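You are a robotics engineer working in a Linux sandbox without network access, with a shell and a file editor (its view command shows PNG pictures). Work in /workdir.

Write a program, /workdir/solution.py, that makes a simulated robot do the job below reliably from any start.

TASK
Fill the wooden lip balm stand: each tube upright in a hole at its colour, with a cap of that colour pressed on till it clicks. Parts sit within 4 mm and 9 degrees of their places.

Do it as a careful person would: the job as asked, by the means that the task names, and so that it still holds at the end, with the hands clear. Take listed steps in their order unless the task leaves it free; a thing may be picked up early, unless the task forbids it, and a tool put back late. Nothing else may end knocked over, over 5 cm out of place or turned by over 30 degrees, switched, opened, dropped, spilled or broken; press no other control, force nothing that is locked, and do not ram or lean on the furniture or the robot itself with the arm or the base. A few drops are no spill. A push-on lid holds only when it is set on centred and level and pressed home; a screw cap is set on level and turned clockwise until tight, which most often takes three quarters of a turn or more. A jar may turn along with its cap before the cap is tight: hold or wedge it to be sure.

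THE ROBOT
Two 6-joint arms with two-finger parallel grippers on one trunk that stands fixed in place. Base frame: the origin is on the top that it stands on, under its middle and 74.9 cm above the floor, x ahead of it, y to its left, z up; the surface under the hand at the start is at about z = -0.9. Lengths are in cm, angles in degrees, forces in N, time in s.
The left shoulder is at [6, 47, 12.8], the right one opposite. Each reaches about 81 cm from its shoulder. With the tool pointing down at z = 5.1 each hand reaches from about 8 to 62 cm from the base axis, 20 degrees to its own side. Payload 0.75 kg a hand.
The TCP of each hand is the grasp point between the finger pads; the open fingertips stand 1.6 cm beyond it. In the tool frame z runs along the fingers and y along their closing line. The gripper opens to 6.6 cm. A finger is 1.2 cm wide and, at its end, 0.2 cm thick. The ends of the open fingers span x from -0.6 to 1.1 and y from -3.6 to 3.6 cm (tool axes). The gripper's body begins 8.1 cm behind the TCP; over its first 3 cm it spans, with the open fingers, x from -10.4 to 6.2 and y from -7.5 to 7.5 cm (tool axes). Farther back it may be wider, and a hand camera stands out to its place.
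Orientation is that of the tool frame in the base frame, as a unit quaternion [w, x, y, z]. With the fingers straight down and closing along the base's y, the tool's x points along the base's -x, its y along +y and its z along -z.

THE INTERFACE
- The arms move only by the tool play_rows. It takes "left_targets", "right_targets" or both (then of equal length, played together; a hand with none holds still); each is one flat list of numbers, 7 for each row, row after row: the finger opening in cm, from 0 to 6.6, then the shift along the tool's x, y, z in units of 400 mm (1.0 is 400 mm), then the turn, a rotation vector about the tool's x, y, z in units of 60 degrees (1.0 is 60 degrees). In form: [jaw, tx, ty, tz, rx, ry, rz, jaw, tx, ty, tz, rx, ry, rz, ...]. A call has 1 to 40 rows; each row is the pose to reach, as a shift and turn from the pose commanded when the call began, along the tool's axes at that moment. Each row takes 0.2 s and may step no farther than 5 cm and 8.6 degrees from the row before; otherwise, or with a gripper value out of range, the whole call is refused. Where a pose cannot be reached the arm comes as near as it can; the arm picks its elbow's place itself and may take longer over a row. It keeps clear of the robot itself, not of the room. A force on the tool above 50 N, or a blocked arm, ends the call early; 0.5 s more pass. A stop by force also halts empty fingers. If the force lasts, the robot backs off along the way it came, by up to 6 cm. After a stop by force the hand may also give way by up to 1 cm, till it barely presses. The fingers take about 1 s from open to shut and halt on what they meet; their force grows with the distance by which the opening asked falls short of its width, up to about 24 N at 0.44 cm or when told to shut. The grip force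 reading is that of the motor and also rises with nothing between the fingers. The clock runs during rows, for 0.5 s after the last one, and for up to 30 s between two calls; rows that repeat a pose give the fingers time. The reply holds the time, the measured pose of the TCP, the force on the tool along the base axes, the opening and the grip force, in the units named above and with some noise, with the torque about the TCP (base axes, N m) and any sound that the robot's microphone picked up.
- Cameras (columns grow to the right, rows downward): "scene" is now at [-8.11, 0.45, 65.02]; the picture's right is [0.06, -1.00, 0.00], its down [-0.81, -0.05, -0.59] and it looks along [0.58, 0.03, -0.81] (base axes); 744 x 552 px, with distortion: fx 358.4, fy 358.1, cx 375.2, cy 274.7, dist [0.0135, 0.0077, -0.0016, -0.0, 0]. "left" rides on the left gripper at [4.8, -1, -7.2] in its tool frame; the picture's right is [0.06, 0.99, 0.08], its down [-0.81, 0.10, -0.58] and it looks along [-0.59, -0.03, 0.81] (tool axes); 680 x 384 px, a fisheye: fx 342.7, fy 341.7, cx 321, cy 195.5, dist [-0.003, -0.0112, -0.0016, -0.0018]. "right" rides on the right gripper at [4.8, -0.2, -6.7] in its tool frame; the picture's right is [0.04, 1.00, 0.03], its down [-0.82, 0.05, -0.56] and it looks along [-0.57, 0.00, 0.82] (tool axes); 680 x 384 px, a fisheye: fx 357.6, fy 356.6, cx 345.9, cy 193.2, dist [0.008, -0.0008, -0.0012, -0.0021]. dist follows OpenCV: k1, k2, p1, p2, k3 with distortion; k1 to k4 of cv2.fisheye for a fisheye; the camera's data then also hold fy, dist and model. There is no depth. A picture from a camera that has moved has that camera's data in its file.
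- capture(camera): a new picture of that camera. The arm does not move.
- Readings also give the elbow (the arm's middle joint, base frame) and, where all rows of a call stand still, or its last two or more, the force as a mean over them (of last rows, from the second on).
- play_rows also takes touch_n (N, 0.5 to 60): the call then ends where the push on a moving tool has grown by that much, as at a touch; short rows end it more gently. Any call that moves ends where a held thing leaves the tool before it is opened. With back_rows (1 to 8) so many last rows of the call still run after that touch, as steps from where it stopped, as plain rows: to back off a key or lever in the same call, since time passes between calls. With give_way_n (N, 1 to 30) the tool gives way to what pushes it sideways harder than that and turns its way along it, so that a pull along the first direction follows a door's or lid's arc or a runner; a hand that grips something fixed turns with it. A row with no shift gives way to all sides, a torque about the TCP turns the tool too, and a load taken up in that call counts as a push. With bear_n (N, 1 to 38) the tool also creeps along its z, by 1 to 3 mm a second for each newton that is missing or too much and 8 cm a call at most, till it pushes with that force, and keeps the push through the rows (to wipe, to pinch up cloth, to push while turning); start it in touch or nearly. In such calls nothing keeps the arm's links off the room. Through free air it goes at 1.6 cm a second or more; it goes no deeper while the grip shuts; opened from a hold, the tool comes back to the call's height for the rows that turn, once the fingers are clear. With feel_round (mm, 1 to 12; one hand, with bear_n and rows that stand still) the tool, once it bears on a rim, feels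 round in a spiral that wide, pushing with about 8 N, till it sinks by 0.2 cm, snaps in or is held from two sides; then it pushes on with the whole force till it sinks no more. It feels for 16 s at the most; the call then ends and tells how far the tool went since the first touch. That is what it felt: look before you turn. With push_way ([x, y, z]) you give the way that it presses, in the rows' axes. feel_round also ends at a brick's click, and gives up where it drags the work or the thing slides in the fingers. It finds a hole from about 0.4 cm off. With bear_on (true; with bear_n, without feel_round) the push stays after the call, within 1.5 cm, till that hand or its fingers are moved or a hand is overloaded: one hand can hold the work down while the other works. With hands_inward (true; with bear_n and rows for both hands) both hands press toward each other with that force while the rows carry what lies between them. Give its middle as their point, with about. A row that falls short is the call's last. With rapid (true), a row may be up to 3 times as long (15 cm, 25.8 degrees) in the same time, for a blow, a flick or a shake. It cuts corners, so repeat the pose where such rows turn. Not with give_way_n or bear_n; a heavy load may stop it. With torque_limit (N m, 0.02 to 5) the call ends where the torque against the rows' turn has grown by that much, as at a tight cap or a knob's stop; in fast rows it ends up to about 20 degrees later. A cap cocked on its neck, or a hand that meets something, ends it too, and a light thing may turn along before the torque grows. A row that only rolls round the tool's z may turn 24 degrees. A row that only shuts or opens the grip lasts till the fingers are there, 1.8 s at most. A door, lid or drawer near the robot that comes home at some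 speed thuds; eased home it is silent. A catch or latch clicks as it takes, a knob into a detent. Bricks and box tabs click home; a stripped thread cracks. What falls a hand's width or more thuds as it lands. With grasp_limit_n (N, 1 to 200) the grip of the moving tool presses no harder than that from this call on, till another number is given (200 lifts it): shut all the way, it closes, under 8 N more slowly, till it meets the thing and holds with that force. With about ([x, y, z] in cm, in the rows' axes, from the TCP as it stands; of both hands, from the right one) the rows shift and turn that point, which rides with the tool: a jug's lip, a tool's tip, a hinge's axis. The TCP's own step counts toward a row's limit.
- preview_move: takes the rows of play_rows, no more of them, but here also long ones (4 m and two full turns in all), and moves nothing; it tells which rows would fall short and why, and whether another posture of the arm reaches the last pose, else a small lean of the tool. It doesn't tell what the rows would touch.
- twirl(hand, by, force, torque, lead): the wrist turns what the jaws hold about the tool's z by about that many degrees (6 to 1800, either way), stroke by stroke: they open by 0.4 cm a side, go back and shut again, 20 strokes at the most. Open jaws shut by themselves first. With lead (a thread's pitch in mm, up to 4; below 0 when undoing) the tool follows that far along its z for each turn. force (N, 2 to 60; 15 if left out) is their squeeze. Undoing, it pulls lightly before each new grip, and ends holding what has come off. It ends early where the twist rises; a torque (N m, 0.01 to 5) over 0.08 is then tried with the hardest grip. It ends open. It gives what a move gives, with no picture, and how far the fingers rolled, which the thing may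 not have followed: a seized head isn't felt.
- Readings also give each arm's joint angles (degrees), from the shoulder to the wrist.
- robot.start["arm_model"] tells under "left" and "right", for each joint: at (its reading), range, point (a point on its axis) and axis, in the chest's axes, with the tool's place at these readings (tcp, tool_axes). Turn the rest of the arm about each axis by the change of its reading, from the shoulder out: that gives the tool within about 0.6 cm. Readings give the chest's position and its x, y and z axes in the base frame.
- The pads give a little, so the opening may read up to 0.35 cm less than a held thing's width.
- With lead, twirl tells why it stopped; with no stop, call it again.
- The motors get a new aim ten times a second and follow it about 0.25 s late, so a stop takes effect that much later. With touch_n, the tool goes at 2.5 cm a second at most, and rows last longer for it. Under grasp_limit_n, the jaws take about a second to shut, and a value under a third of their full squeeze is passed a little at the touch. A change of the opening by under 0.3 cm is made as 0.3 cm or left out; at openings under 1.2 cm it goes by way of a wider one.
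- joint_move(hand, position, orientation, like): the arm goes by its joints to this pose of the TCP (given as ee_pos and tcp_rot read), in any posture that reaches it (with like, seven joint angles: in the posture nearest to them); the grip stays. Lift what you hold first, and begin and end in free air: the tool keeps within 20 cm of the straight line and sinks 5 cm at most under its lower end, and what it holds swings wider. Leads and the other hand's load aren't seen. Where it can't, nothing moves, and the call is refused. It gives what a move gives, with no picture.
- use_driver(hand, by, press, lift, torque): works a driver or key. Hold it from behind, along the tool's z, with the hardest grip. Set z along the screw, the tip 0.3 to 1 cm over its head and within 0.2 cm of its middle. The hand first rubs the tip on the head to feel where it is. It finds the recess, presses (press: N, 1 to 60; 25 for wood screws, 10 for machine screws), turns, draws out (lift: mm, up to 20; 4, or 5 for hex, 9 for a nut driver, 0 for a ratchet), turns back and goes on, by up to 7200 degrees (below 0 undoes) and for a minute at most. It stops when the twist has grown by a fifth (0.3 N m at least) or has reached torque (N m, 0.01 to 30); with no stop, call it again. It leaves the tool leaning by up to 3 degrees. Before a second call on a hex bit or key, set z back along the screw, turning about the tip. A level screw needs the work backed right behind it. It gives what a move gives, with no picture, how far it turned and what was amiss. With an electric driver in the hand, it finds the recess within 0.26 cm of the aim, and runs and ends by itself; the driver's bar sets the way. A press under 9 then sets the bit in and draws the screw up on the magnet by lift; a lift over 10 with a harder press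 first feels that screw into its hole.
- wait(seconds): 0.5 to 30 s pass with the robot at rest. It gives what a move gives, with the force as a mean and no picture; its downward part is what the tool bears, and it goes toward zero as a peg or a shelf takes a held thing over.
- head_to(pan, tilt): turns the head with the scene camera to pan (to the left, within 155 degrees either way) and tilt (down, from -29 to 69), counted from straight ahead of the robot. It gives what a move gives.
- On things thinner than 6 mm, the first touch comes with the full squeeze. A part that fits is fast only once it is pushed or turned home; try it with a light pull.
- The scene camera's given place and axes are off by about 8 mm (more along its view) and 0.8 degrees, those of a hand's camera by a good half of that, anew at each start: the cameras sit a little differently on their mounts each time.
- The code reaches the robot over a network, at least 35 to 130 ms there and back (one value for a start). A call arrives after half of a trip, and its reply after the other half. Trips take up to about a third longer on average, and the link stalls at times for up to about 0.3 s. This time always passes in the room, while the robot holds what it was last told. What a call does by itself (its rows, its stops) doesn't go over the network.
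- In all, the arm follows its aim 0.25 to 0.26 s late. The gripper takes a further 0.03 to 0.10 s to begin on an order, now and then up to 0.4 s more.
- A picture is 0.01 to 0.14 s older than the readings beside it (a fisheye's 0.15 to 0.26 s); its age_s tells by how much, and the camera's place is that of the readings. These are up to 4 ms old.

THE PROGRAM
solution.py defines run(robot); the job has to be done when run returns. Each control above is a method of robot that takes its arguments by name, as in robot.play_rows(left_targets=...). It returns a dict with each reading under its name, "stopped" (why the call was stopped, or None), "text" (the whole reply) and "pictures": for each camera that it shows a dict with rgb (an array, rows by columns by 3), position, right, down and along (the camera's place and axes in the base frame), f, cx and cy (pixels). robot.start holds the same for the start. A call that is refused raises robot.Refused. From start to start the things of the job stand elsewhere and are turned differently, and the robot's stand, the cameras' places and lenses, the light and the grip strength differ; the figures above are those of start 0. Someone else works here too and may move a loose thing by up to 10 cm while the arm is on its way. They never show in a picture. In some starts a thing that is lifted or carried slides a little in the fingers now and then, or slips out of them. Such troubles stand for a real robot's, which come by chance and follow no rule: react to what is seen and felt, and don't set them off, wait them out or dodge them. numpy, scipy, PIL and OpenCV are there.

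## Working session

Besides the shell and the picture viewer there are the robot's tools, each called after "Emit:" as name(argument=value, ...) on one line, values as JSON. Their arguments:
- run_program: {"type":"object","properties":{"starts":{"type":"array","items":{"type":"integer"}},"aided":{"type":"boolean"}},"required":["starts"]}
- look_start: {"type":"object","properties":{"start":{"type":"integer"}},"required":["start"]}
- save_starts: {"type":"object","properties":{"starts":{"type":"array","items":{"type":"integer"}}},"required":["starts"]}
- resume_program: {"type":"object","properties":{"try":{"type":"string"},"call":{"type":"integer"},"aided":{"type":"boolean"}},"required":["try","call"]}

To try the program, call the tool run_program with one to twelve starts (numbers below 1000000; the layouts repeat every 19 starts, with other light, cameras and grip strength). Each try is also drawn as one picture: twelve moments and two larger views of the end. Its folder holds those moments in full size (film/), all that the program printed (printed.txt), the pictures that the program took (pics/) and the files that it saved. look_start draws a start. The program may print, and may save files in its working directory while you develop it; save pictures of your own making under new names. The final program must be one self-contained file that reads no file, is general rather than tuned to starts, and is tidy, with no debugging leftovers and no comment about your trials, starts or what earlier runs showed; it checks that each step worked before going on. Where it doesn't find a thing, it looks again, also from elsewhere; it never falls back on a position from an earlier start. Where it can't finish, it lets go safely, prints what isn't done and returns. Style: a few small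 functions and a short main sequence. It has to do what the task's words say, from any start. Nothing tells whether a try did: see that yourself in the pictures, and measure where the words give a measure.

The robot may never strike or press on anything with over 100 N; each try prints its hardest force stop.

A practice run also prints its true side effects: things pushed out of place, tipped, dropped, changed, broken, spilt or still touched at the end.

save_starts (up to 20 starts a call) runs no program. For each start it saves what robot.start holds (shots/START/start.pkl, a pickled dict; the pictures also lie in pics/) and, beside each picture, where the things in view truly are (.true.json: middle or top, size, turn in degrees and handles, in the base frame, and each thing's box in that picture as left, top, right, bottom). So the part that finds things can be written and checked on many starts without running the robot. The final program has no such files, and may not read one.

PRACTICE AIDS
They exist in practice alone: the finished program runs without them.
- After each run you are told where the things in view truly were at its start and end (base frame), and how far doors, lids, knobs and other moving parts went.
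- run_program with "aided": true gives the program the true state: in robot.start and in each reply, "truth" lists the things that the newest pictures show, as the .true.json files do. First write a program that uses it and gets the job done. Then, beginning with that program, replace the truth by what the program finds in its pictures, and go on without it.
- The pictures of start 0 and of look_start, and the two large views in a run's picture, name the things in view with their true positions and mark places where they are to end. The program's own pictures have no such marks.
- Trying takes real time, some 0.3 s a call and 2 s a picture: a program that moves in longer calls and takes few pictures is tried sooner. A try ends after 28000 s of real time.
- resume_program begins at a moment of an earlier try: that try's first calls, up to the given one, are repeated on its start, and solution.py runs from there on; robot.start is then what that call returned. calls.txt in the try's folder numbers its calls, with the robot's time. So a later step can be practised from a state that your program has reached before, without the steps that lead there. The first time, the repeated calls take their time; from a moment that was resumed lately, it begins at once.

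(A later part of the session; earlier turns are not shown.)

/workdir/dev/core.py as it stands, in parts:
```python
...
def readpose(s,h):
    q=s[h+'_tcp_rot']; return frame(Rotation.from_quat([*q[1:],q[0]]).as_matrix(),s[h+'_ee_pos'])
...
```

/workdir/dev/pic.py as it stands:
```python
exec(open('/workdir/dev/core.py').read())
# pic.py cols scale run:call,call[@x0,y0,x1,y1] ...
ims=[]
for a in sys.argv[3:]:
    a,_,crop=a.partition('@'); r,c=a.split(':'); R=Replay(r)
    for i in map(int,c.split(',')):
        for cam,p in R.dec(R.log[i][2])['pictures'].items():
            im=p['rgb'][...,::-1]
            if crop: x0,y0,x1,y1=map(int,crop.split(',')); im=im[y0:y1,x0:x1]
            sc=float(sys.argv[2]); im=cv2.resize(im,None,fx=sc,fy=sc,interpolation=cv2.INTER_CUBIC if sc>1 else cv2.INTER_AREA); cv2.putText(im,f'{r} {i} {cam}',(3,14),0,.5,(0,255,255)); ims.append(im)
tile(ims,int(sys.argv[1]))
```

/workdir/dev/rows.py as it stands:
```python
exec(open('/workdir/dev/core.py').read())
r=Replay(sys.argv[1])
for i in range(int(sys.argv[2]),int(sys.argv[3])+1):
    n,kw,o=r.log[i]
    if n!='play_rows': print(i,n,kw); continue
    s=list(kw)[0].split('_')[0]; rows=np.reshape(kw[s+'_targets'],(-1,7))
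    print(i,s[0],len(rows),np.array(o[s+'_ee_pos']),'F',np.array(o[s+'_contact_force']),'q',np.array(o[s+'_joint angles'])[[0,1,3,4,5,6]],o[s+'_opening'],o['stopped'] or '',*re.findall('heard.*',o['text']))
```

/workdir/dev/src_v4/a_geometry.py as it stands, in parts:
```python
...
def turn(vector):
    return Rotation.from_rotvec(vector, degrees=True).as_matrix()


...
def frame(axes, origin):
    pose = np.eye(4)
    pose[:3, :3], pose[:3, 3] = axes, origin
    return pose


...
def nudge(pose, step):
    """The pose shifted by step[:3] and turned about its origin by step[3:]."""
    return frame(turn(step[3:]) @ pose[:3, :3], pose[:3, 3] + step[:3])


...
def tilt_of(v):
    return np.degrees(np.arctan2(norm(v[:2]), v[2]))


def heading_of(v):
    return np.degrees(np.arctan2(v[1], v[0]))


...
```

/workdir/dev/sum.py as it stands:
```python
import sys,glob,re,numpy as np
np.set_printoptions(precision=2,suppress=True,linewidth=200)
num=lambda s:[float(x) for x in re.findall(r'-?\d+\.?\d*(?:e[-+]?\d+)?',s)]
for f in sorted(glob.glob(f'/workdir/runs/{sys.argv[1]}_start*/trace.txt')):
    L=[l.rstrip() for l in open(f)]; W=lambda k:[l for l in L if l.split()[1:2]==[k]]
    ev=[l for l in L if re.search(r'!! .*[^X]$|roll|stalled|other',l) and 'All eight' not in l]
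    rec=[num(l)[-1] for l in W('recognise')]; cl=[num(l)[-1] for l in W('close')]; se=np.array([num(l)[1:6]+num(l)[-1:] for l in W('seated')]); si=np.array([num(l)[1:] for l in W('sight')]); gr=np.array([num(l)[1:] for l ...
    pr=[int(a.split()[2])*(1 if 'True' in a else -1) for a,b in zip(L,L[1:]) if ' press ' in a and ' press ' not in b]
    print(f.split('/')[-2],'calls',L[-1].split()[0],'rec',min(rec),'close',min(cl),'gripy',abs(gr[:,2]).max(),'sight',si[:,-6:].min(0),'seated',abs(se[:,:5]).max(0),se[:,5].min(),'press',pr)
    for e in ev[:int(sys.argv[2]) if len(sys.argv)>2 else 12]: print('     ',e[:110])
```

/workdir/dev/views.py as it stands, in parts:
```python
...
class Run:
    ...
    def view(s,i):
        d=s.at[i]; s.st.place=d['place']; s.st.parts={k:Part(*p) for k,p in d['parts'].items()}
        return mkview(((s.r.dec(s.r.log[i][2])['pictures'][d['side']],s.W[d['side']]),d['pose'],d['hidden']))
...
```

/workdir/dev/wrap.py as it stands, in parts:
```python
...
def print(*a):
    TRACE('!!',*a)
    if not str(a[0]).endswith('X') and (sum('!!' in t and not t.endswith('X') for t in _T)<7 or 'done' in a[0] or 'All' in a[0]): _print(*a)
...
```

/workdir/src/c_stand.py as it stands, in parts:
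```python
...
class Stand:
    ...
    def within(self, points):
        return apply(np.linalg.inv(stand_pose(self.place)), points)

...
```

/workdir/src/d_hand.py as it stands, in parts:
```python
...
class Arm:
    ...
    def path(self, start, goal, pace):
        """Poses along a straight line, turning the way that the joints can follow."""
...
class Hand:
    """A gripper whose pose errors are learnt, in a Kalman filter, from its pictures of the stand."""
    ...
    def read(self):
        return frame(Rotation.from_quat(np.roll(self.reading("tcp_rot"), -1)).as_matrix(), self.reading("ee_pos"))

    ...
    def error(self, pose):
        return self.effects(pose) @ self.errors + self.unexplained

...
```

```bash
cd /workdir
python3 dev/sum.py 017 9 | cut -c1-200; for s in 115 117 119 120 121; do echo == $s; grep -E "event|!! .*(left|held|slip|leav)" runs/017_start$s/trace.txt | cut -c1-80 | tr '\n' ';'; echo; grep " loose " runs/017_start$s/trace.txt | tr -d '[]' | awk '{ if (NR>1 && (($4-a)^2+($5-b)^2>0.01 || ($7-c)^2>0.3)) printf "%s: %s %s %s; ", $1,$4,$5,$7; a=$4;b=$5;c=$7}'; echo; done
```

```text
017_start115 calls 1786 rec 0.75 close 0.71 gripy 0.24 sight [0.42 0.39 0.   0.63 0.81 0.48] seated [0.46 0.32 0.15 2.15 2.24] 0.04 press [14, 18, 10, 10, 10, 14, 10]
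      391 stalled [ 0.03 -0.09  0.02] [-0.9  5.5  6. ]
      460 !! tube 4: that is no tube
      487 !! tube 4: that is no tube
      514 !! tube 4: that is no tube
      541 !! tube 4: that is no tube
      568 !! tube 4: that is no tube
      937 !! tube 4: that is no tube
      964 !! tube 4: that is no tube
      991 !! tube 4: that is no tube
017_start116 calls 1544 rec 0.75 close 0.47 gripy 0.24 sight [0.4  0.39 0.3  0.59 0.74 0.45] seated [0.28 0.26 0.19 1.42 0.89] 0.16 press [18, 22, 22, 30, 26, 22, 30, 26]
      68 stalled [ 0.1  -0.09 -0.03] [-1.6  4.   7.4]
017_start117 calls 2290 rec 0.48 close 0.0 gripy 0.25 sight [0.44 0.4  0.4  0.11 0.7  0.49] seated [0.16 0.23 0.21 0.94 1.02] 0.1 press [22, 22, 30, 22, 26, 18]
      519 stalled [ 0.14  0.13 -0.01] [-0.9 -1.4  4.8]
      1240 roll [0. 1. 0.] -0.03193086888990171
      1266 roll [-0.26  0.97  0.  ] 0.2918660241657236
      1293 roll [-0.5   0.87  0.  ] 0.07647450084775376
      1577 !! cap 6: no loose lime cap is in sight
      1598 !! cap 6: no loose lime cap is in sight
      1619 !! cap 6: no loose lime cap is in sight
      1640 !! cap 6: no loose lime cap is in sight
      1661 !! cap 6: no loose lime cap is in sight
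017_start119 calls 1838 rec 0.72 close 0.56 gripy 0.22 sight [0.46 0.34 0.   0.63 0.78 0.43] seated [0.35 0.38 0.19 0.7  0.87] 0.07 press [6, 14, 18, 10, 14, 10, 14]
      920 !! cap 2: no loose rose cap is in sight
      941 !! cap 2: no loose rose cap is in sight
      962 !! cap 2: no loose rose cap is in sight
      983 !! cap 2: no loose rose cap is in sight
      1004 !! cap 2: no loose rose cap is in sight
      1647 !! cap 2: no loose rose cap is in sight
      1668 !! cap 2: no loose rose cap is in sight
      1689 !! cap 2: no loose rose cap is in sight
      1710 !! cap 2: no loose rose cap is in sight
017_start120 calls 1908 rec 0.43 close 0.0 gripy 0.21 sight [0.44 0.3  0.   0.   0.8  0.  ] seated [0.29 0.22 0.21 2.04 2.31] 0.1 press [14, 18, 18, 14, 14, 22, 18]
      110 !! tube 2: the tube or its seat cannot be made out
      195 !! tube 3: the part is gone
      204 !! tube 3: the part is gone
      263 !! tube 4: the part is gone
      272 !! tube 4: the part is gone
      281 !! tube 4: the part is gone
      290 !! tube 4: the part is gone
      1139 !! cap 4: the cap cannot be reached
      1150 !! cap 4: the part is gone
017_start121 calls 1539 rec 0.7 close 0.67 gripy 0.2 sight [0.44 0.44 0.   0.49 0.81 0.51] seated [0.26 0.09 0.16 1.34 0.79] 0.12 press [30, 22, 18, 26, 22, 26, 14, 30]
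      508 stalled [ 0.01 -0.11 -0.06] [-0.4  1.1  5. ]
      795 !! cap 3: the part is gone
      1110 roll [-0.5  -0.87  0.  ] 0.44822110634927437
      1130 roll [-0.5  -0.87  0.  ] 0.4474755169194343
      1164 roll [-0.87 -0.5   0.  ] 0.07596304276989241
      1205 !! cap 6: the fingers are blocked
      1352 !! cap 7: the arm falls short
== 115
127 event 0.35;312 event 0.24;723 event 0.22;1225 event 0.3;1464 event 0.15;1548 event 0.2;1610 event 17.5 [ 17.04 -33.44   0.32];1707 event 17.0 [ 22.37 -42.47   1.21];
683: 32.48 -4.03 -3.18; 
== 117
121 event 0.24;283 event 0.2;621 event 0.31;812 event 0.37;1217 event 0.27;1460 event 0.39;1685 event 17.5 [ 22.42 -40.89   0.3 ];1774 event 16.0 [ 14.9  -33.67   0.29];
1414: 32.8 5.06 -1.56; 1577: 6: no lime; 1580: 32.81 5.07 -1.54; 1598: 6: no lime; 1601: 32.81 5.07 -1.53; 1619: 6: no lime; 1622: 32.8 5.07 -1.52; 1640: 6: no lime; 1643: 32.81 5.07 -1.53; 1661: 6: no lime; 1664: 32.81 5.07 -1.53; 1806: 5.07 3.5 1.; 1826: 8: no mango; 1829: 5.07 3.5 1.; 1847: 8: no mango; 1850: 5.07 3.5 1.; 1868: 8: no mango; 1871: 5.07 3.5 1.; 1889: 6: no lime; 1892: 5.07 3.5 1.; 1910: 6: no lime; 1913: 5.07 3.5 1.; 1931: 6: no lime; 1934: 5.07 3.5 1.; 1952: 6: no lime; 1955: 5.07 3.5 1.; 1973: 6: no lime; 1976: 5.07 3.5 1.; 1994: 8: no mango; 1997: 5.07 3.5 1.; 2015: 8: no mango; 2018: 5.07 3.5 1.; 2036: 8: no mango; 2039: 5.07 3.5 1.; 2057: 8: no mango; 2060: 5.07 3.5 1.; 2078: 8: no mango; 2081: 5.07 3.5 1.; 2099: 6: no lime; 2102: 5.07 3.5 1.; 2120: 6: no lime; 2123: 5.07 3.5 1.; 2141: 6: no lime; 2144: 5.07 3.5 1.; 2162: 6: no lime; 2165: 5.07 3.5 1.; 2183: 6: no lime; 2186: 5.07 3.5 1.; 2204: 8: no mango; 2207: 5.07 3.5 1.; 2225: 8: no mango; 2228: 5.07 3.5 1.; 2246: 8: no mango; 2249: 5.07 3.5 1.; 2267: 8: no mango; 2270: 5.07 3.5 1.;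 2288: 8: no mango; 
== 119
136 event 0.37;291 event 0.21;524 event 0.36;818 event 0.22;1166 event 0.3;1284 event 0.15;1369 event 0.22;1431 event 17.0 [ 18.53 -35.53   1.11];1539 event 17.0 [ 15.37 -32.83   0.19];
365: 32.68 0.05 -5.05; 920: 2: no rose; 923: 32.66 0.14 -5.38; 941: 2: no rose; 944: 32.66 0.14 -5.38; 962: 2: no rose; 965: 32.66 0.14 -5.51; 983: 2: no rose; 986: 32.65 0.14 -5.39; 1004: 2: no rose; 1007: 32.65 0.14 -5.44; 1627: 0.14 3.5 1.03; 1647: 2: no rose; 1650: 0.14 3.5 1.03; 1668: 2: no rose; 1671: 0.14 3.5 1.03; 1689: 2: no rose; 1692: 0.14 3.5 1.03; 1710: 2: no rose; 1713: 0.14 3.5 1.03; 1731: 2: no rose; 1734: 0.14 3.5 1.03; 1752: 2: no rose; 1755: 0.14 3.5 1.03; 1773: 2: no rose; 1776: 0.14 3.5 1.03; 1794: 2: no rose; 1797: 0.14 3.5 1.03; 1815: 2: no rose; 1818: 0.14 3.5 1.03; 1836: 2: no rose; 
== 120
240 event 0.35;531 event 0.29;833 event 0.24;1118 event 0.19;1193 event 0.17;1279 event 0.36;1472 event 17.0 [ 22.68 -43.79   0.14];1568 event 14.5 [ 19.72 -42.34   0.14];
125: 27.88 -0.58 0.81; 
== 121
137 event 0.16;199 event 0.37;438 event 0.16;649 event 0.31;937 event 0.18;1017 event 0.32;1087 event 0.19;1350 event 17.0 [ 19.84 -37.1    0.15];1467 event 17.5 [ 14.92 -31.93   0.15];
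1321: 35.23 -2.74 2.33; 
```

```bash
cd /workdir && awk '$1>=370 && $1<=452' runs/017_start115/trace.txt | cut -c1-150; echo; awk '$1>=75 && $1<=215' runs/017_start120/trace.txt | cut -c1-170; echo; awk '$1>=1217 && $1<=1416' runs/017_start117/trace.txt | cut -c1-170
```

```text
373 down [ 0.01 -0.03  0.09]
374 gripped 1.4 [0.52 0.06 2.06] [-0.26 -0.03 -0.96]
379 sight [0.16 0.35 1.25] [-0.    0.12 -0.05] [-1.59  0.03] [0.71 0.45] [0.57 1.  ] 0.94 0.72
383 sight [-0.03  0.13  0.27] [ 0.05 -0.05  0.02] [-0.65 -0.09] [0.77 0.47] [0.37 0.67] 0.96 0.48
387 lined [ 0.04 -0.07  0.32]
391 stalled [ 0.03 -0.09  0.02] [-0.9  5.5  6. ]
394 sight [-0.12 -0.    0.78] [-0.   -0.01 -0.01] [-0.15  0.7 ] [0.73 0.44] [0.53 1.  ] 0.94 0.71
401 sight [-0.1   0.02  0.36] [-0.   -0.04 -0.01] [0.03 0.36] [0.76 0.46] [0.5  0.63] 0.95 0.52
418 lined [ 0.03 -0.03  0.43]
431 seated [-0.04  0.08  0.01  0.13 -0.35  0.  ] [0.89 0.9 ] 0.9
433 ===== tube 3
434 loose rrvvLLllMMmm [32.52 -3.93  3.5  -3.3   1.  ]

75 seated [ 0.08  0.05  0.02  0.17 -0.01  0.  ] [0.9  0.79] 0.84
77 ===== tube 1
78 loose RRRrrVVvvLLlllMMMMMmmmmm [26.48 -0.63  3.5   2.69  1.04]
78 found tube [-3.   27.5   0.44] [0.0, 0.0, 0.0, 0.0, 0.0, 9.3, 9.3, 0.3, 0.3, 0.3]
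86 recognise tube mango [-3.24 27.3   0.2 ] 1 0.78
86 plan 1 to 0 [2.3  6.89 4.22] lean 15 [-39.   0. 127. -19.  53.  97.] [-59.  28.  89.  -5.  49.  19.]
90 close 3.2 [-0.11 -0.16  0.    0.16 -0.23  0.  ] 66 0.83
104 down [-0.02 -0.03  0.06]
105 gripped 1.44 [ 0.54 -0.03  2.16] [-0.26 -0.   -0.97]
110 sight [-0.05 -0.27  1.51] [-0.53 -0.17 -0.02] [-0.61  8.93] [0.59 0.43] [0. 0.] 0.87 0.0
110 !! tube 2: the tube or its seat cannot be made out
124 ===== tube 1
125 loose RRRRrrVVvvLLllMMMMMmmmmm [27.88 -0.58  3.5   0.81  1.04]
133 seated [-0.17  0.06 -0.02 -0.38 -2.31  0.  ] [0.14 0.06 0.13] 0.14
135 ===== tube 1
136 loose RRRRrrVVvvLLllMMMMMmmmmm [27.85 -0.58  3.5   0.97  1.04]
136 found tube [ 9.5  20.25  0.44] [0.0, 0.0, 0.0, 0.0, 0.0, 9.3, 9.3, 0.3, 0.3, 0.3]
142 recognise tube mango [ 9.42 20.25 -0.05] 1 0.89
142 plan 1 to 0 [2.3  6.9  4.23] lean 15 [-46.  23. 100.  15.  48. -57.] [-57.  30.  87.  -6.  50.  21.]
146 close 3.2 [-0.01  0.01  0.05  0.22 -0.02  0.  ] 85 0.87
157 down [-0.17  0.07 -0.09]
158 gripped 1.47 [0.49 0.07 2.15] [-0.25  0.   -0.97]
163 sight [0.04 0.12 1.77] [-0.16 -0.06  0.01] [0.05 1.46] [0.67 0.44] [0.63 1.  ] 0.9 0.75
168 sight [-0.03  0.05  0.49] [ 0.   -0.01  0.02] [0.85 0.44] [0.7  0.43] [0.43 0.7 ] 0.9 0.52
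170 lined [ 0.05 -0.03  0.51]
184 seated [ 0.05  0.09  0.04  0.51 -0.15  0.  ] [0.94 0.79] 0.87
186 ===== tube 2
187 loose RRRRrrVVvvLLllMMMMMmmmmm [27.85 -0.58  3.5   1.06  1.04]
187 found tube [-3.25 22.5   0.44] [0.0, 0.0, 0.0, 0.0, 9.3, 9.3]
195 !! tube 3: the part is gone
197 ===== tube 2
198 loose RRRRrrVVvvLLllMMMMMmmmmm [27.85 -0.57  3.5   1.04  1.04]
198 found tube [ 2.5  17.75  0.44] [0.0, 1.0, 0.0, 0.0, 9.3, 9.3]
204 !! tube 3: the part is gone
206 ===== tube 2
207 loose RRRRrrVVvvLLllMMMMMmmmmm [27.85 -0.58  3.5   1.07  1.04]
207 found tube [ 2.75 32.5   0.44] [1.0, 1.0, 0.0, 0.0, 9.3, 9.3]
213 recognise tube rose [ 2.45 32.2   0.33] 1 0.71
213 plan 1 to 0 [-2.3   2.3   4.23] lean 15 [-20.   4. 122. -19.  52.  95.] [-68.  33.  81.   3.  51.  -9.]

1217 event 0.27
1220 !! cap 4: X
1222 ===== cap 3
1223 loose llmm [32.38  4.01  3.5  -1.89  1.  ]
1229 seated [-0.16  0.12 -0.2   0.3   0.15  0.  ] [0.08 0.14 0.1 ] 0.1
1229 recognise cap violet [ 0.47 -2.03  0.83] 90 0.97
1231 ===== cap 3
1232 loose llmm [32.37  4.    3.5  -1.93  1.  ]
1232 found cap [ 0.48 -2.03  0.83] [-0.6]
1240 recognise cap violet [ 0.49 -2.    0.84] 94 0.86
1240 roll [0. 1. 0.] -0.03193086888990171
1266 recognise cap violet [ 0.57 -1.7   0.8 ] 94 0.89
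1266 roll [-0.26  0.97  0.  ] 0.2918660241657236
1293 recognise cap violet [ 0.3  -0.56  0.72] 93 0.82
1293 roll [-0.5   0.87  0.  ] 0.07647450084775376
1314 recognise cap violet [ 0.14 -0.5   0.56] 93 0.77
1314 plan 93 to 90 [ 11.48 -32.77  -2.37] lean 125 [ 69.  42.  74. -29.  40.  54.] [ 44.  37.  91. -37.  67. 124.]
1318 close 2.3 [0. 0. 0. 0. 0. 0.] 0 0.0
1338 down [0.11 0.02 0.21]
1339 gripped 1.58 [0.23 0.06 1.6 ] [-0.82  0.02  0.57]
1362 recognise cap violet [ 11.39 -31.59  -2.24] 91 0.96
1362 plan 89 to 0 [2.27 2.37 4.8 ] lean 40 [ 6. 46. 83. 44. 80. 46.] [ 54.  44.  68.  36.  40. -57.]
1366 close 3.2 [ 0.03 -0.08 -0.13  0.04  0.03  0.17] 50 0.91
1374 down [-0.05 -0.04 -0.15]
1375 gripped 1.6 [0.56 0.12 1.42] [-0.64 -0.01 -0.77]
1381 sight [ 0.45 -0.65  1.4 ] [-0.17 -0.06  0.17] [ 0.82 -3.15] [0.48 0.5 ] [0.76 0.11] 0.7 0.5
1385 sight [-0.01 -0.31  0.56] [ 0.06  0.05 -0.03] [-2.17  0.19] [0.6  0.46] [0.69 0.59] 0.83 0.62
1391 lined [0.08 0.06 0.82]
1402 press 6 [0.6 0.  7.8] [ 0.    0.09 -0.09] False
1403 press 10 [-0.6 -1.  14.2] [-0.03  0.23 -0.13] False
1404 press 14 [-0.6 -2.2 16.9] [ 0.02  0.19 -0.14] False
1405 press 18 [-0.2 -2.9 20.5] [-0.02  0.21 -0.15] False
1406 press 22 [-1.2 -2.6 23. ] [-0.08  0.25 -0.25] True
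1411 seated [ 0.15  0.2  -0.17  0.24 -0.17 -0.  ] [0.1  0.36] 0.25
1413 ===== cap 3
1414 loose llmm [32.8   5.06  3.5  -1.56  1.  ]
```

```bash
cd /workdir && awk '$1<=78' runs/017_start120/trace.txt | cut -c1-170;  python3 dev/rows.py 017_start120 56 78 | cut -c1-130; python3 dev/rows.py 017_start120 105 112 | cut -c1-130; awk '$1>=433 && $1<=462' runs/017_start115/trace.txt | cut -c1-150;  awk '$1>=312 && $1<=360' runs/017_start115/trace.txt | cut -c1-150; python3 dev/pic.py 2 1 017_start120:78,109,110,74
```

```text
24 loose RRRrrVVvvLLlllMMMMMmmmmm [26.51 -0.7   3.5   2.5   1.04]
24 ===== tube 0
25 loose RRRrrVVvvLLlllMMMMMmmmmm [26.51 -0.7   3.5   2.55  1.04]
25 found tube [-3.25 32.5   0.43] [0.0, 0.0, 0.0, 0.0, 0.0, 9.3, 9.3, 9.3, 9.3, 9.3]
31 recognise tube mango [-3.4  32.27  0.34] 1 0.74
31 plan 1 to 0 [-2.3   6.89  4.22] lean 15 [-28.  -3. 130. -18.  59. 121.] [-67.  25.  94.   3.  46.  -9.]
35 close 3.2 [-0.04 -0.11 -0.04  0.81 -0.38  0.  ] 56 0.77
49 down [-0.04  0.07 -0.04]
50 gripped 1.47 [0.5  0.1  2.08] [-0.28 -0.01 -0.96]
55 sight [0.18 0.43 1.16] [ 0.02  0.05 -0.04] [-1.38 -0.45] [0.69 0.47] [0.53 1.  ] 0.95 0.71
58 sight [-0.01  0.05  0.6 ] [-0.02 -0.13  0.02] [-0.51  0.01] [0.61 0.44] [0.5  0.77] 0.89 0.58
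60 lined [ 0.08 -0.1   0.62]
75 seated [ 0.08  0.05  0.02  0.17 -0.01  0.  ] [0.9  0.79] 0.84
77 ===== tube 1
78 loose RRRrrVVvvLLlllMMMMMmmmmm [26.48 -0.63  3.5   2.69  1.04]
78 found tube [-3.   27.5   0.44] [0.0, 0.0, 0.0, 0.0, 0.0, 9.3, 9.3, 0.3, 0.3, 0.3]
56 l 1 [23.84  5.04 10.19] F [-1.3  1.4  0.2] q [ 66.4  11.7 101.4   1.7  49.1  10.3] 1.47 
57 capture {'camera': 'left'}
58 capture {'camera': 'right'}
59 l 1 [23.74  4.87 10.21] F [-0.4  0.6 -0.8] q [ 66.4  11.7 101.4   2.3  48.9  10.3] 1.47 
60 l 1 [23.9   4.93 10.2 ] F [-0.1  0.   0.8] q [ 66.4  11.7 101.4   1.6  48.8  10.1] 1.47 
61 l 1 [23.93  4.93 10.1 ] F [-0.5  1.2  0. ] q [ 66.4  11.8 101.4   1.6  48.7  10.1] 1.47 
62 l 1 [23.98  4.84  9.98] F [ 1.1  0.3 -0.2] q [ 66.4  12.  101.4   1.6  48.4  10.1] 1.47 
63 l 1 [23.87  5.08  9.7 ] F [-0.6  1.3  0.7] q [ 66.4  12.3 101.4   1.6  49.1  10.1] 1.47 
64 l 1 [23.91  5.01  9.63] F [-0.7  0.6  0.2] q [ 66.4  12.5 101.3   1.6  49.   10.1] 1.47 
65 l 1 [23.86  4.9   9.42] F [-1.8  0.1  0. ] q [ 66.4  12.8 101.3   1.7  48.8  10.1] 1.47 
66 l 1 [23.89  4.9   9.16] F [-1.6  0.5  1.1] q [ 66.4  13.1 101.3   1.6  48.8  10.1] 1.47 
67 l 1 [23.83  4.89  8.75] F [0.1 1.1 0.2] q [ 66.4  13.6 101.3   1.9  48.7  10.1] 1.47 
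68 l 1 [23.87  4.8   8.37] F [0.9 0.3 0.6] q [ 66.4  14.2 101.3   1.9  48.2  10.1] 1.47 
69 l 1 [23.92  4.89  7.97] F [-0.7 -0.6  0.6] q [ 66.4  14.7 101.3   1.5  48.3  10.2] 1.47 
70 l 1 [23.96  4.88  7.54] F [-0.2  1.   0.8] q [ 66.5  15.2 101.3   1.4  48.1  10.2] 1.47 
71 l 2 [23.94  4.82  7.52] F [0.1 1.  0.2] q [ 66.5  15.3 101.3   1.5  47.9  10.3] 1.47 
72 l 3 [23.91  4.85  7.51] F [ 0.2  0.2 -0.6] q [ 66.5  15.3 101.3   1.6  48.   10.2] 3.15 
73 l 8 [23.75  4.82 11.94] F [ 0.3  1.5 -1.7] q [66.5 12.1 96.8  1.9 55.9 10.1] 3.15 
74 capture {'camera': 'right'}
75 capture {'camera': 'left'}
76 l 16 [22.77 30.32 25.37] F [-0.9 -0.6 -0.1] q [ 39.4 -31.1 114.9   6.5  84.3  -3.8] 3.15 
77 r 18 [ 23.79 -34.82  25.51] F [-0.8 -1.  -1.1] q [ 25.3 -32.9 115.7   9.8  89.  -23.2] 6.61 
78 capture {'camera': 'scene'}
105 l 3 [21.71 25.41  7.02] F [-0.2 -0.4 -0.2] q [ 40.2 -10.3 136.   23.3  53.5 -94.6] 1.44 
106 l 8 [21.71 25.32  9.57] F [ 0.5 -1.3 -0.6] q [ 40.2 -13.4 133.2  22.1  58.7 -92.4] 1.44 
107 l 26 [28.59  5.49 11.23] F [ 0.   0.6 -0.3] q [ 58.2  14.2  95.8   9.8  53.2 -17.9] 1.47 
108 r 17 [21.47 -4.76 13.08] F [0.8 0.6 0.4] q [ 79.9   2.4 116.9 -46.   32.9  67.8] 6.61 
109 capture {'camera': 'left'}
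110 capture {'camera': 'right'}
111 r 17 [ 23.63 -34.92  25.52] F [-1.1  0.5 -0.4] q [ 25.1 -33.4 116.1  10.1  88.9 -23.2] 6.61 
112 l 22 [36.29 19.41  8.64] F [-0.4  0.7 -0.7] q [ 46.5   7.3 110.4 -11.2  49.4  57.5] 1.47 
433 ===== tube 3
434 loose rrvvLLllMMmm [32.52 -3.93  3.5  -3.3   1.  ]
454 found cap [ -2.75 -22.77  -2.35] [9.3, 9.3, 9.3, 9.3]
460 recognise cap violet [ -2.78 -22.57  -2.43] 0 0.94
460 !! tube 4: that is no tube
462 ===== tube 3
312 event 0.24
315 !! tube 3: X
317 ===== tube 2
318 loose rrVvvLLllMMmm [32.53 -3.91  3.5  -3.38  1.  ]
326 seated [ 0.46 -0.02  0.04 -0.23  2.24  0.01] [0.1  0.07 0.06] 0.09
328 ===== tube 2
329 loose rrVvvLLllMMmm [32.52 -3.91  3.5  -3.35  1.  ]
347 found tube [-3.25 27.51  0.3 ] [0.0, 9.3, 9.3, 0.0, 9.3, 9.3]
353 recognise tube violet [-3.26 27.49  0.29] 0 0.75
353 plan 0 to 0 [-2.3   2.3   4.23] lean 15 [-36.  13. 113. -18.  48.  72.] [-64.  42.  66.   1.  57.  -4.]
357 close 3.2 [-0.05 -0.11  0.02  0.5  -0.28  0.  ] 56 0.8
```

View /workdir/v/a.png

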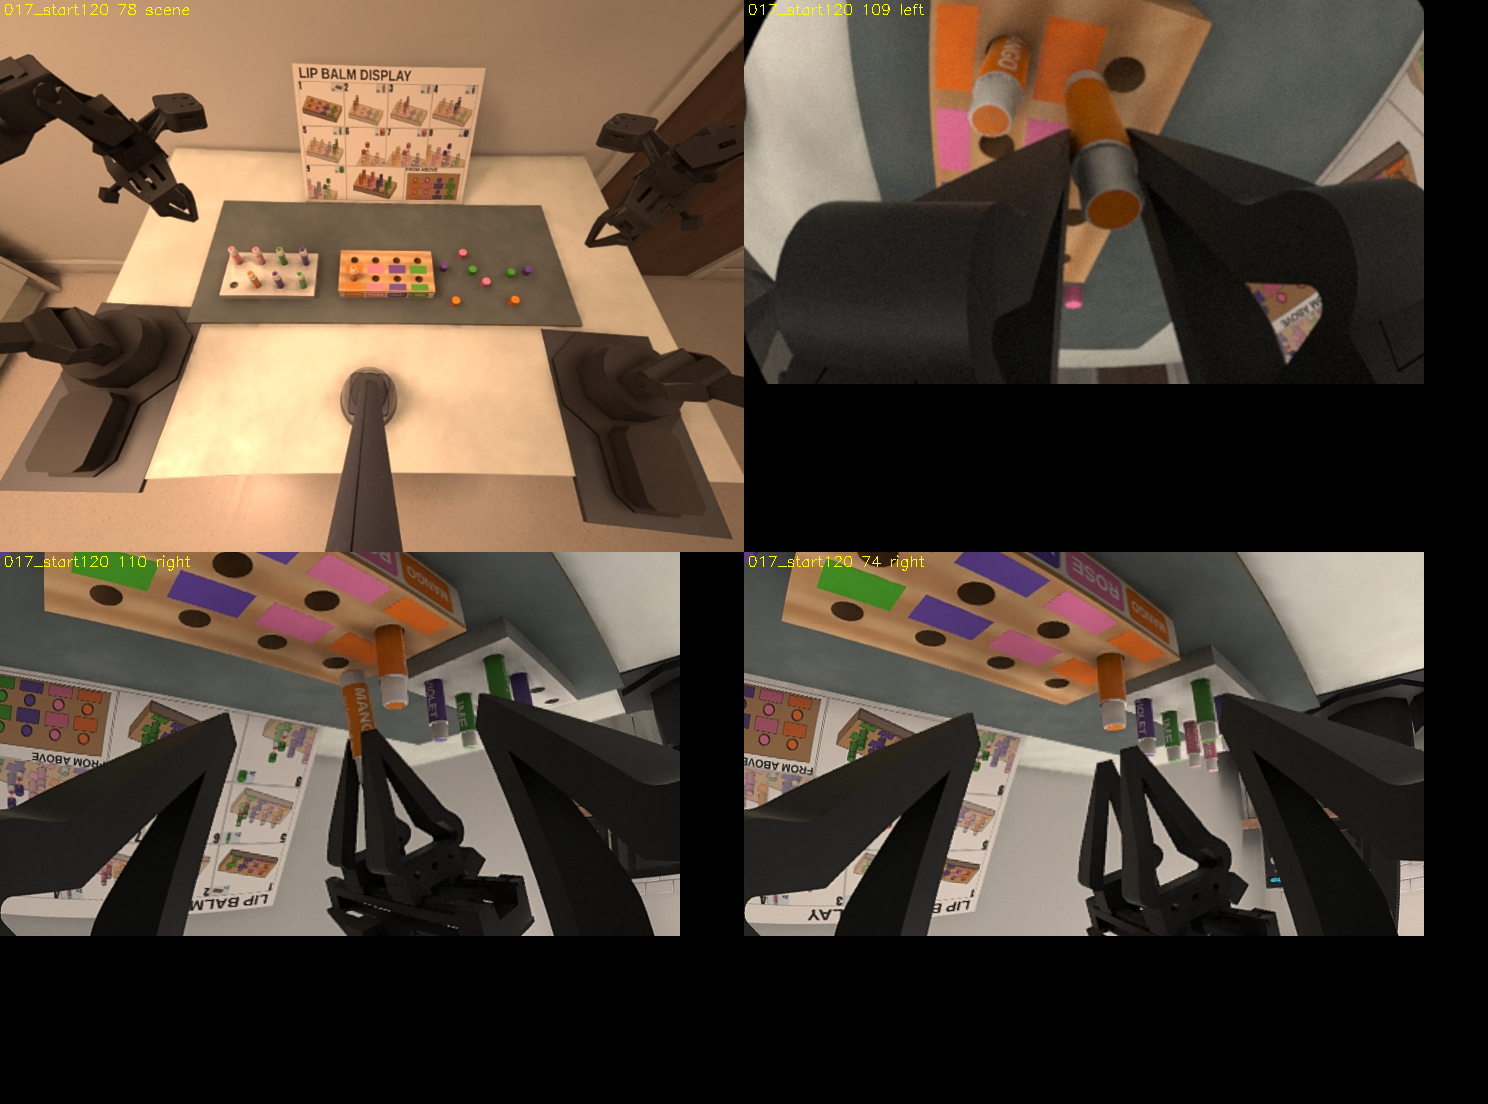

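```bash
cd /workdir && cat > dev/path.py <<'EOF'
exec(open('/workdir/dev/views.py').read())
# path.py run call: commanded tool poses of a call in the stand frame
R=Run(sys.argv[1]); i=int(sys.argv[2]); n,kw,o=R.r.log[i]; s=list(kw)[0].split('_')[0]; rows=np.reshape(kw[s+'_targets'],(-1,7))
d=[d for d in R.V if d['side']==s and d['i']<i][-1]; R.view(d['i']); h=Hand(R.r,s,R.st); h.errors=d['errors']
j=max(k for k in range(i) if R.r.log[k][0]=='play_rows'); O=readpose(R.r.log[j][2],s)
for r in rows:
    P=O@frame(turn(r[4:]*60),r[1:4]*40); P=nudge(P,h.error(P)); print(R.st.within(P[:3,3]).round(1),round(heading_of(-P[:3,0])),round(tilt_of(-P[:3,2])),end=' | ')
EOF
python3 dev/path.py 017_start120 107; echo; python3 dev/path.py 017_start117 1317; echo; python3 dev/rows.py 017_start117 1316 1342 | cut -c1-120; python3 dev/pic.py 3 0.65 017_start117:1314,1318,1384,1385,1410,1411 017_start120:1138,1136,1134
```

```text
[-3.  27.   6.3] -126 15 | [-3.1 27.   7.3] -126 15 | [-1.3 27.   7.3] -123 14 | [ 0.3 27.1  6.8] -120 14 | [ 2.  27.   6.8] -117 13 | [ 3.6 27.   6.8] -115 13 | [ 5.3 27.   6.8] -112 13 | [ 6.8 26.9  6.8] -110 13 | [ 6.8 25.2  6.8] -107 13 | [ 6.6 23.4  6.8] -105 13 | [ 6.5 21.7  6.8] -102 13 | [ 6.5 20.   6.8] -100 13 | [ 6.5 18.4  6.8] -97 13 | [ 6.5 16.7  6.8] -94 13 | [ 6.5 15.1  6.7] -92 14 | [ 6.5 13.5  6.7] -89 14 | [ 6.3 11.9  6.7] -86 15 | [ 5.3 10.6  6.7] -84 15 | [4.2 9.3 6.7] -81 16 | [3.2 8.1 6.7] -78 16 | [2.1 6.8 6.7] -76 17 | [2.1 6.8 6.7] -76 17 | [2.1 6.8 6.7] -76 17 | [2.2 7.1 6.9] -75 17 | [2.2 7.1 6.9] -75 17 | [2.2 7.1 6.9] -75 17 | 
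[ 0.1 -0.8 12.4] -80 16 | [-0.3 -0.9 11.9] -75 15 | [-0.4 -0.9 11.9] -71 15 | [-0.4 -0.9 11.9] -66 15 | [-0.4 -0.9 11.9] -61 15 | [-0.4 -0.9 11.9] -57 15 | [-0.4 -0.9 11.9] -52 15 | [-0.5 -0.9 11.9] -48 16 | [-0.5 -0.9 11.9] -43 17 | [-0.5 -0.9 11.9] -39 17 | [-0.5 -0.9 11.9] -35 18 | [-0.5 -0.9 11.9] -30 19 | [-0.5 -0.9 11.9] -26 20 | [-0.6 -0.9 11.9] -21 21 | [-0.6 -0.9 11.9] -17 22 | [-0.6 -0.9 11.9] -12 24 | [-0.6 -0.9 11.9] -8 25 | [-0.6 -1.  11.9] -3 26 | [-0.6 -1.  11.9] 2 27 | [-0.6 -1.  11.9] 8 29 | [-0.6 -1.  11.9] 13 30 | [-0.6 -1.  11.9] 19 31 | [-0.7 -1.  11.9] 25 32 | [-0.7 -1.  11.9] 31 33 | [-0.7 -1.   8.3] 32 33 | [-0.7 -1.   5.8] 32 33 | [-0.6 -1.1  4. ] 32 33 | [-0.2 -1.3  3.2] 31 33 | [-0.2 -1.3  3.2] 31 33 | [-0.3 -1.2  3.2] 31 33 | [-0.4 -0.9  4. ] 31 33 | 
1316 r 3 [32.05  3.51 14.28] F [3.2 4.4 0.8] q [ 60.1  37.4  51.3   7.6  80.2 138.7] 2.36 
1317 r 31 [31.28  3.37  8.3 ] F [-0.1  0.2 -0.5] q [ 70.2  27.5  86.2 -30.9  40.9  55. ] 2.36 
1318 capture {'camera': 'right'}
1319 r 1 [31.32  3.45  8.35] F [-0.8 -1.4  0. ] q [ 70.2  27.5  86.2 -31.1  40.6  55. ] 2.36 
1320 r 1 [31.32  3.49  8.37] F [ 0.4 -0.9 -0.7] q [ 70.2  27.5  86.2 -31.1  40.4  55. ] 2.36 
1321 r 1 [31.41  3.66  8.49] F [0.7 0.1 0.2] q [ 70.2  27.5  86.2 -31.7  40.   55. ] 2.36 
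1322 r 1 [31.42  3.55  8.45] F [0.4 0.9 0.1] q [ 70.2  27.5  86.2 -31.7  40.2  55.3] 2.36 
1323 r 1 [31.29  3.41  8.33] F [ 0.  -1.  -0.6] q [ 70.2  27.5  86.2 -31.   40.8  55.3] 2.36 
1324 r 1 [31.43  3.63  8.5 ] F [-0.4  0.7  0.8] q [ 70.2  27.5  86.2 -31.7  40.   55.3] 2.36 
1325 r 1 [31.29  3.49  8.37] F [-0.7 -2.2 -0.2] q [ 70.2  27.5  86.1 -30.9  40.6  55.3] 2.36 
1326 r 1 [31.44  3.51  8.5 ] F [ 0.2 -2.2 -0.8] q [ 70.2  27.5  86.  -31.6  40.6  55.2] 2.36 
1327 r 1 [31.43  3.56  8.52] F [ 0.1 -0.5 -0.6] q [ 70.2  27.5  86.  -31.6  40.5  55.3] 2.36 
1328 r 1 [31.24  3.6   8.42] F [-1.1  0.5 -0.5] q [ 70.2  27.5  86.  -30.7  40.4  55.3] 2.36 
1329 r 1 [31.38  3.54  8.49] F [ 0.5  0.7 -0.3] q [ 70.2  27.5  86.  -31.4  40.4  55.3] 2.36 
1330 r 1 [31.46  3.54  8.28] F [ 0.4 -0.5  0.3] q [ 70.2  27.8  86.  -31.7  40.4  55.5] 2.36 
1331 r 1 [31.26  3.61  7.94] F [-0.5 -1.2  0.4] q [ 70.2  28.   86.  -30.8  40.1  55.7] 2.36 
1332 r 1 [31.33  3.44  7.53] F [-0.8 -1.   0.5] q [ 70.2  28.4  86.  -31.1  40.6  55.6] 2.36 
1333 r 1 [31.22  3.28  6.92] F [-1.  -1.1  0.8] q [ 70.2  29.   86.  -30.6  40.9  55.5] 2.36 
1334 r 1 [31.28  3.32  6.11] F [-0.7 -2.7  0. ] q [ 70.2  29.9  85.9 -30.9  40.7  55.3] 2.36 
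1335 r 1 [31.32  3.5   5.66] F [-1.2 -2.3  0.4] q [ 70.2  30.6  85.8 -31.2  40.1  54.9] 2.36 
1336 r 1 [31.39  3.7   5.76] F [-0.1  0.9  0.7] q [ 70.2  30.6  85.8 -31.7  39.4  55.1] 2.36 
1337 r 1 [31.5   3.42  5.61] F [ 0.3 -0.5  1.3] q [ 70.2  30.7  85.8 -32.2  40.2  55.4] 2.36 
1338 r 1 [31.43  3.47  5.61] F [-0.2 -0.7 10.1] q [ 70.1  30.7  85.8 -31.8  40.   55.1] 2.36 
1339 r 3 [31.41  3.43  5.63] F [ 0.5 -0.1  2.3] q [ 70.1  30.7  85.7 -31.4  40.3  55.1] 1.58 
1340 r 10 [31.51  3.6   7.98] F [ 1.9  1.9 -0.9] q [ 70.1  29.1  83.3 -29.2  43.8  52.5] 1.56 
1341 r 34 [ 42.04 -27.13   4.22] F [-2.3 -1.4  0.1] q [ 45.1  23.4 102.5 -38.8  67.3 123.5] 1.56 
1342 r 1 [ 42.38 -26.96   4.28] F [-0.3 -0.8 -0.8] q [ 45.1  23.4 102.5 -39.5  66.5 123.5] 1.56 
```

View /workdir/v/a.png

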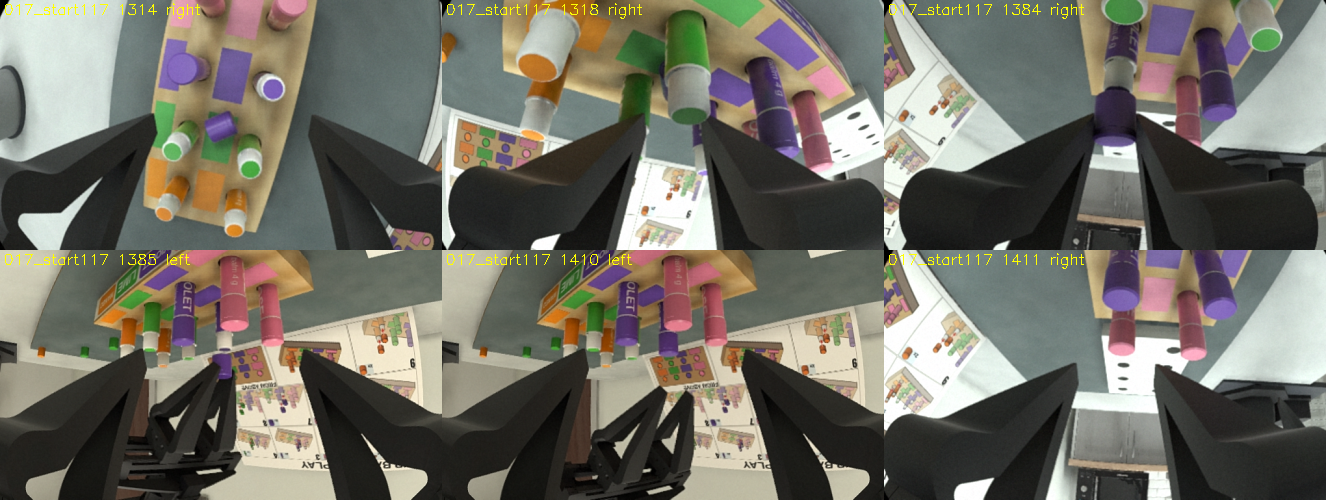

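Emit:
save_starts(starts=[120,133,134,135,136,137,138,139,140,152,153,154,155,156,157,158,159,171,172,173])

```text
shots/120: start.pkl, pics/000_scene.true.json, pics/000_right.true.json, pics/000_left.true.json
shots/133: start.pkl, pics/000_scene.true.json, pics/000_right.true.json, pics/000_left.true.json
shots/134: start.pkl, pics/000_scene.true.json, pics/000_right.true.json, pics/000_left.true.json
shots/135: start.pkl, pics/000_scene.true.json, pics/000_right.true.json, pics/000_left.true.json
shots/136: start.pkl, pics/000_scene.true.json, pics/000_right.true.json, pics/000_left.true.json
shots/137: start.pkl, pics/000_scene.true.json, pics/000_right.true.json, pics/000_left.true.json
shots/138: start.pkl, pics/000_scene.true.json, pics/000_right.true.json, pics/000_left.true.json
shots/139: start.pkl, pics/000_scene.true.json, pics/000_right.true.json, pics/000_left.true.json
shots/140: start.pkl, pics/000_scene.true.json, pics/000_right.true.json, pics/000_left.true.json
shots/152: start.pkl, pics/000_scene.true.json, pics/000_right.true.json, pics/000_left.true.json
shots/153: start.pkl, pics/000_scene.true.json, pics/000_right.true.json, pics/000_left.true.json
shots/154: start.pkl, pics/000_scene.true.json, pics/000_right.true.json, pics/000_left.true.json
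shots/155: start.pkl, pics/000_scene.true.json, pics/000_right.true.json, pics/000_left.true.json
shots/156: start.pkl, pics/000_scene.true.json, pics/000_right.true.json, pics/000_left.true.json
shots/157: start.pkl, pics/000_scene.true.json, pics/000_right.true.json, pics/000_left.true.json
shots/158: start.pkl, pics/000_scene.true.json, pics/000_right.true.json, pics/000_left.true.json
shots/159: start.pkl, pics/000_scene.true.json, pics/000_right.true.json, pics/000_left.true.json
shots/171: start.pkl, pics/000_scene.true.json, pics/000_right.true.json, pics/000_left.true.json
shots/172: start.pkl, pics/000_scene.true.json, pics/000_right.true.json, pics/000_left.true.json
shots/173: start.pkl, pics/000_scene.true.json, pics/000_right.true.json, pics/000_left.true.json
```

Emit:
save_starts(starts=[174,175,176,177,178,190,191,192,193,194,195,196,197,209,210,211,212,213,214,215])

```text
shots/174: start.pkl, pics/000_scene.true.json, pics/000_right.true.json, pics/000_left.true.json
shots/175: start.pkl, pics/000_scene.true.json, pics/000_right.true.json, pics/000_left.true.json
shots/176: start.pkl, pics/000_scene.true.json, pics/000_right.true.json, pics/000_left.true.json
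shots/177: start.pkl, pics/000_scene.true.json, pics/000_right.true.json, pics/000_left.true.json
shots/178: start.pkl, pics/000_scene.true.json, pics/000_right.true.json, pics/000_left.true.json
shots/190: start.pkl, pics/000_scene.true.json, pics/000_right.true.json, pics/000_left.true.json
shots/191: start.pkl, pics/000_scene.true.json, pics/000_right.true.json, pics/000_left.true.json
shots/192: start.pkl, pics/000_scene.true.json, pics/000_right.true.json, pics/000_left.true.json
shots/193: start.pkl, pics/000_scene.true.json, pics/000_right.true.json, pics/000_left.true.json
shots/194: start.pkl, pics/000_scene.true.json, pics/000_right.true.json, pics/000_left.true.json
shots/195: start.pkl, pics/000_scene.true.json, pics/000_right.true.json, pics/000_left.true.json
shots/196: start.pkl, pics/000_scene.true.json, pics/000_right.true.json, pics/000_left.true.json
shots/197: start.pkl, pics/000_scene.true.json, pics/000_right.true.json, pics/000_left.true.json
shots/209: start.pkl, pics/000_scene.true.json, pics/000_right.true.json, pics/000_left.true.json
shots/210: start.pkl, pics/000_scene.true.json, pics/000_right.true.json, pics/000_left.true.json
shots/211: start.pkl, pics/000_scene.true.json, pics/000_right.true.json, pics/000_left.true.json
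shots/212: start.pkl, pics/000_scene.true.json, pics/000_right.true.json, pics/000_left.true.json
shots/213: start.pkl, pics/000_scene.true.json, pics/000_right.true.json, pics/000_left.true.json
shots/214: start.pkl, pics/000_scene.true.json, pics/000_right.true.json, pics/000_left.true.json
shots/215: start.pkl, pics/000_scene.true.json, pics/000_right.true.json, pics/000_left.true.json
```

Emit:
save_starts(starts=[216,228,229,230,231,232,233,234,235,247,248,249,250,251,252,253,254,266,267,268])

```text
shots/216: start.pkl, pics/000_scene.true.json, pics/000_right.true.json, pics/000_left.true.json
shots/228: start.pkl, pics/000_scene.true.json, pics/000_right.true.json, pics/000_left.true.json
shots/229: start.pkl, pics/000_scene.true.json, pics/000_right.true.json, pics/000_left.true.json
shots/230: start.pkl, pics/000_scene.true.json, pics/000_right.true.json, pics/000_left.true.json
shots/231: start.pkl, pics/000_scene.true.json, pics/000_right.true.json, pics/000_left.true.json
shots/232: start.pkl, pics/000_scene.true.json, pics/000_right.true.json, pics/000_left.true.json
shots/233: start.pkl, pics/000_scene.true.json, pics/000_right.true.json, pics/000_left.true.json
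shots/234: start.pkl, pics/000_scene.true.json, pics/000_right.true.json, pics/000_left.true.json
shots/235: start.pkl, pics/000_scene.true.json, pics/000_right.true.json, pics/000_left.true.json
shots/247: start.pkl, pics/000_scene.true.json, pics/000_right.true.json, pics/000_left.true.json
shots/248: start.pkl, pics/000_scene.true.json, pics/000_right.true.json, pics/000_left.true.json
shots/249: start.pkl, pics/000_scene.true.json, pics/000_right.true.json, pics/000_left.true.json
shots/250: start.pkl, pics/000_scene.true.json, pics/000_right.true.json, pics/000_left.true.json
shots/251: start.pkl, pics/000_scene.true.json, pics/000_right.true.json, pics/000_left.true.json
shots/252: start.pkl, pics/000_scene.true.json, pics/000_right.true.json, pics/000_left.true.json
shots/253: start.pkl, pics/000_scene.true.json, pics/000_right.true.json, pics/000_left.true.json
shots/254: start.pkl, pics/000_scene.true.json, pics/000_right.true.json, pics/000_left.true.json
shots/266: start.pkl, pics/000_scene.true.json, pics/000_right.true.json, pics/000_left.true.json
shots/267: start.pkl, pics/000_scene.true.json, pics/000_right.true.json, pics/000_left.true.json
shots/268: start.pkl, pics/000_scene.true.json, pics/000_right.true.json, pics/000_left.true.json
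```

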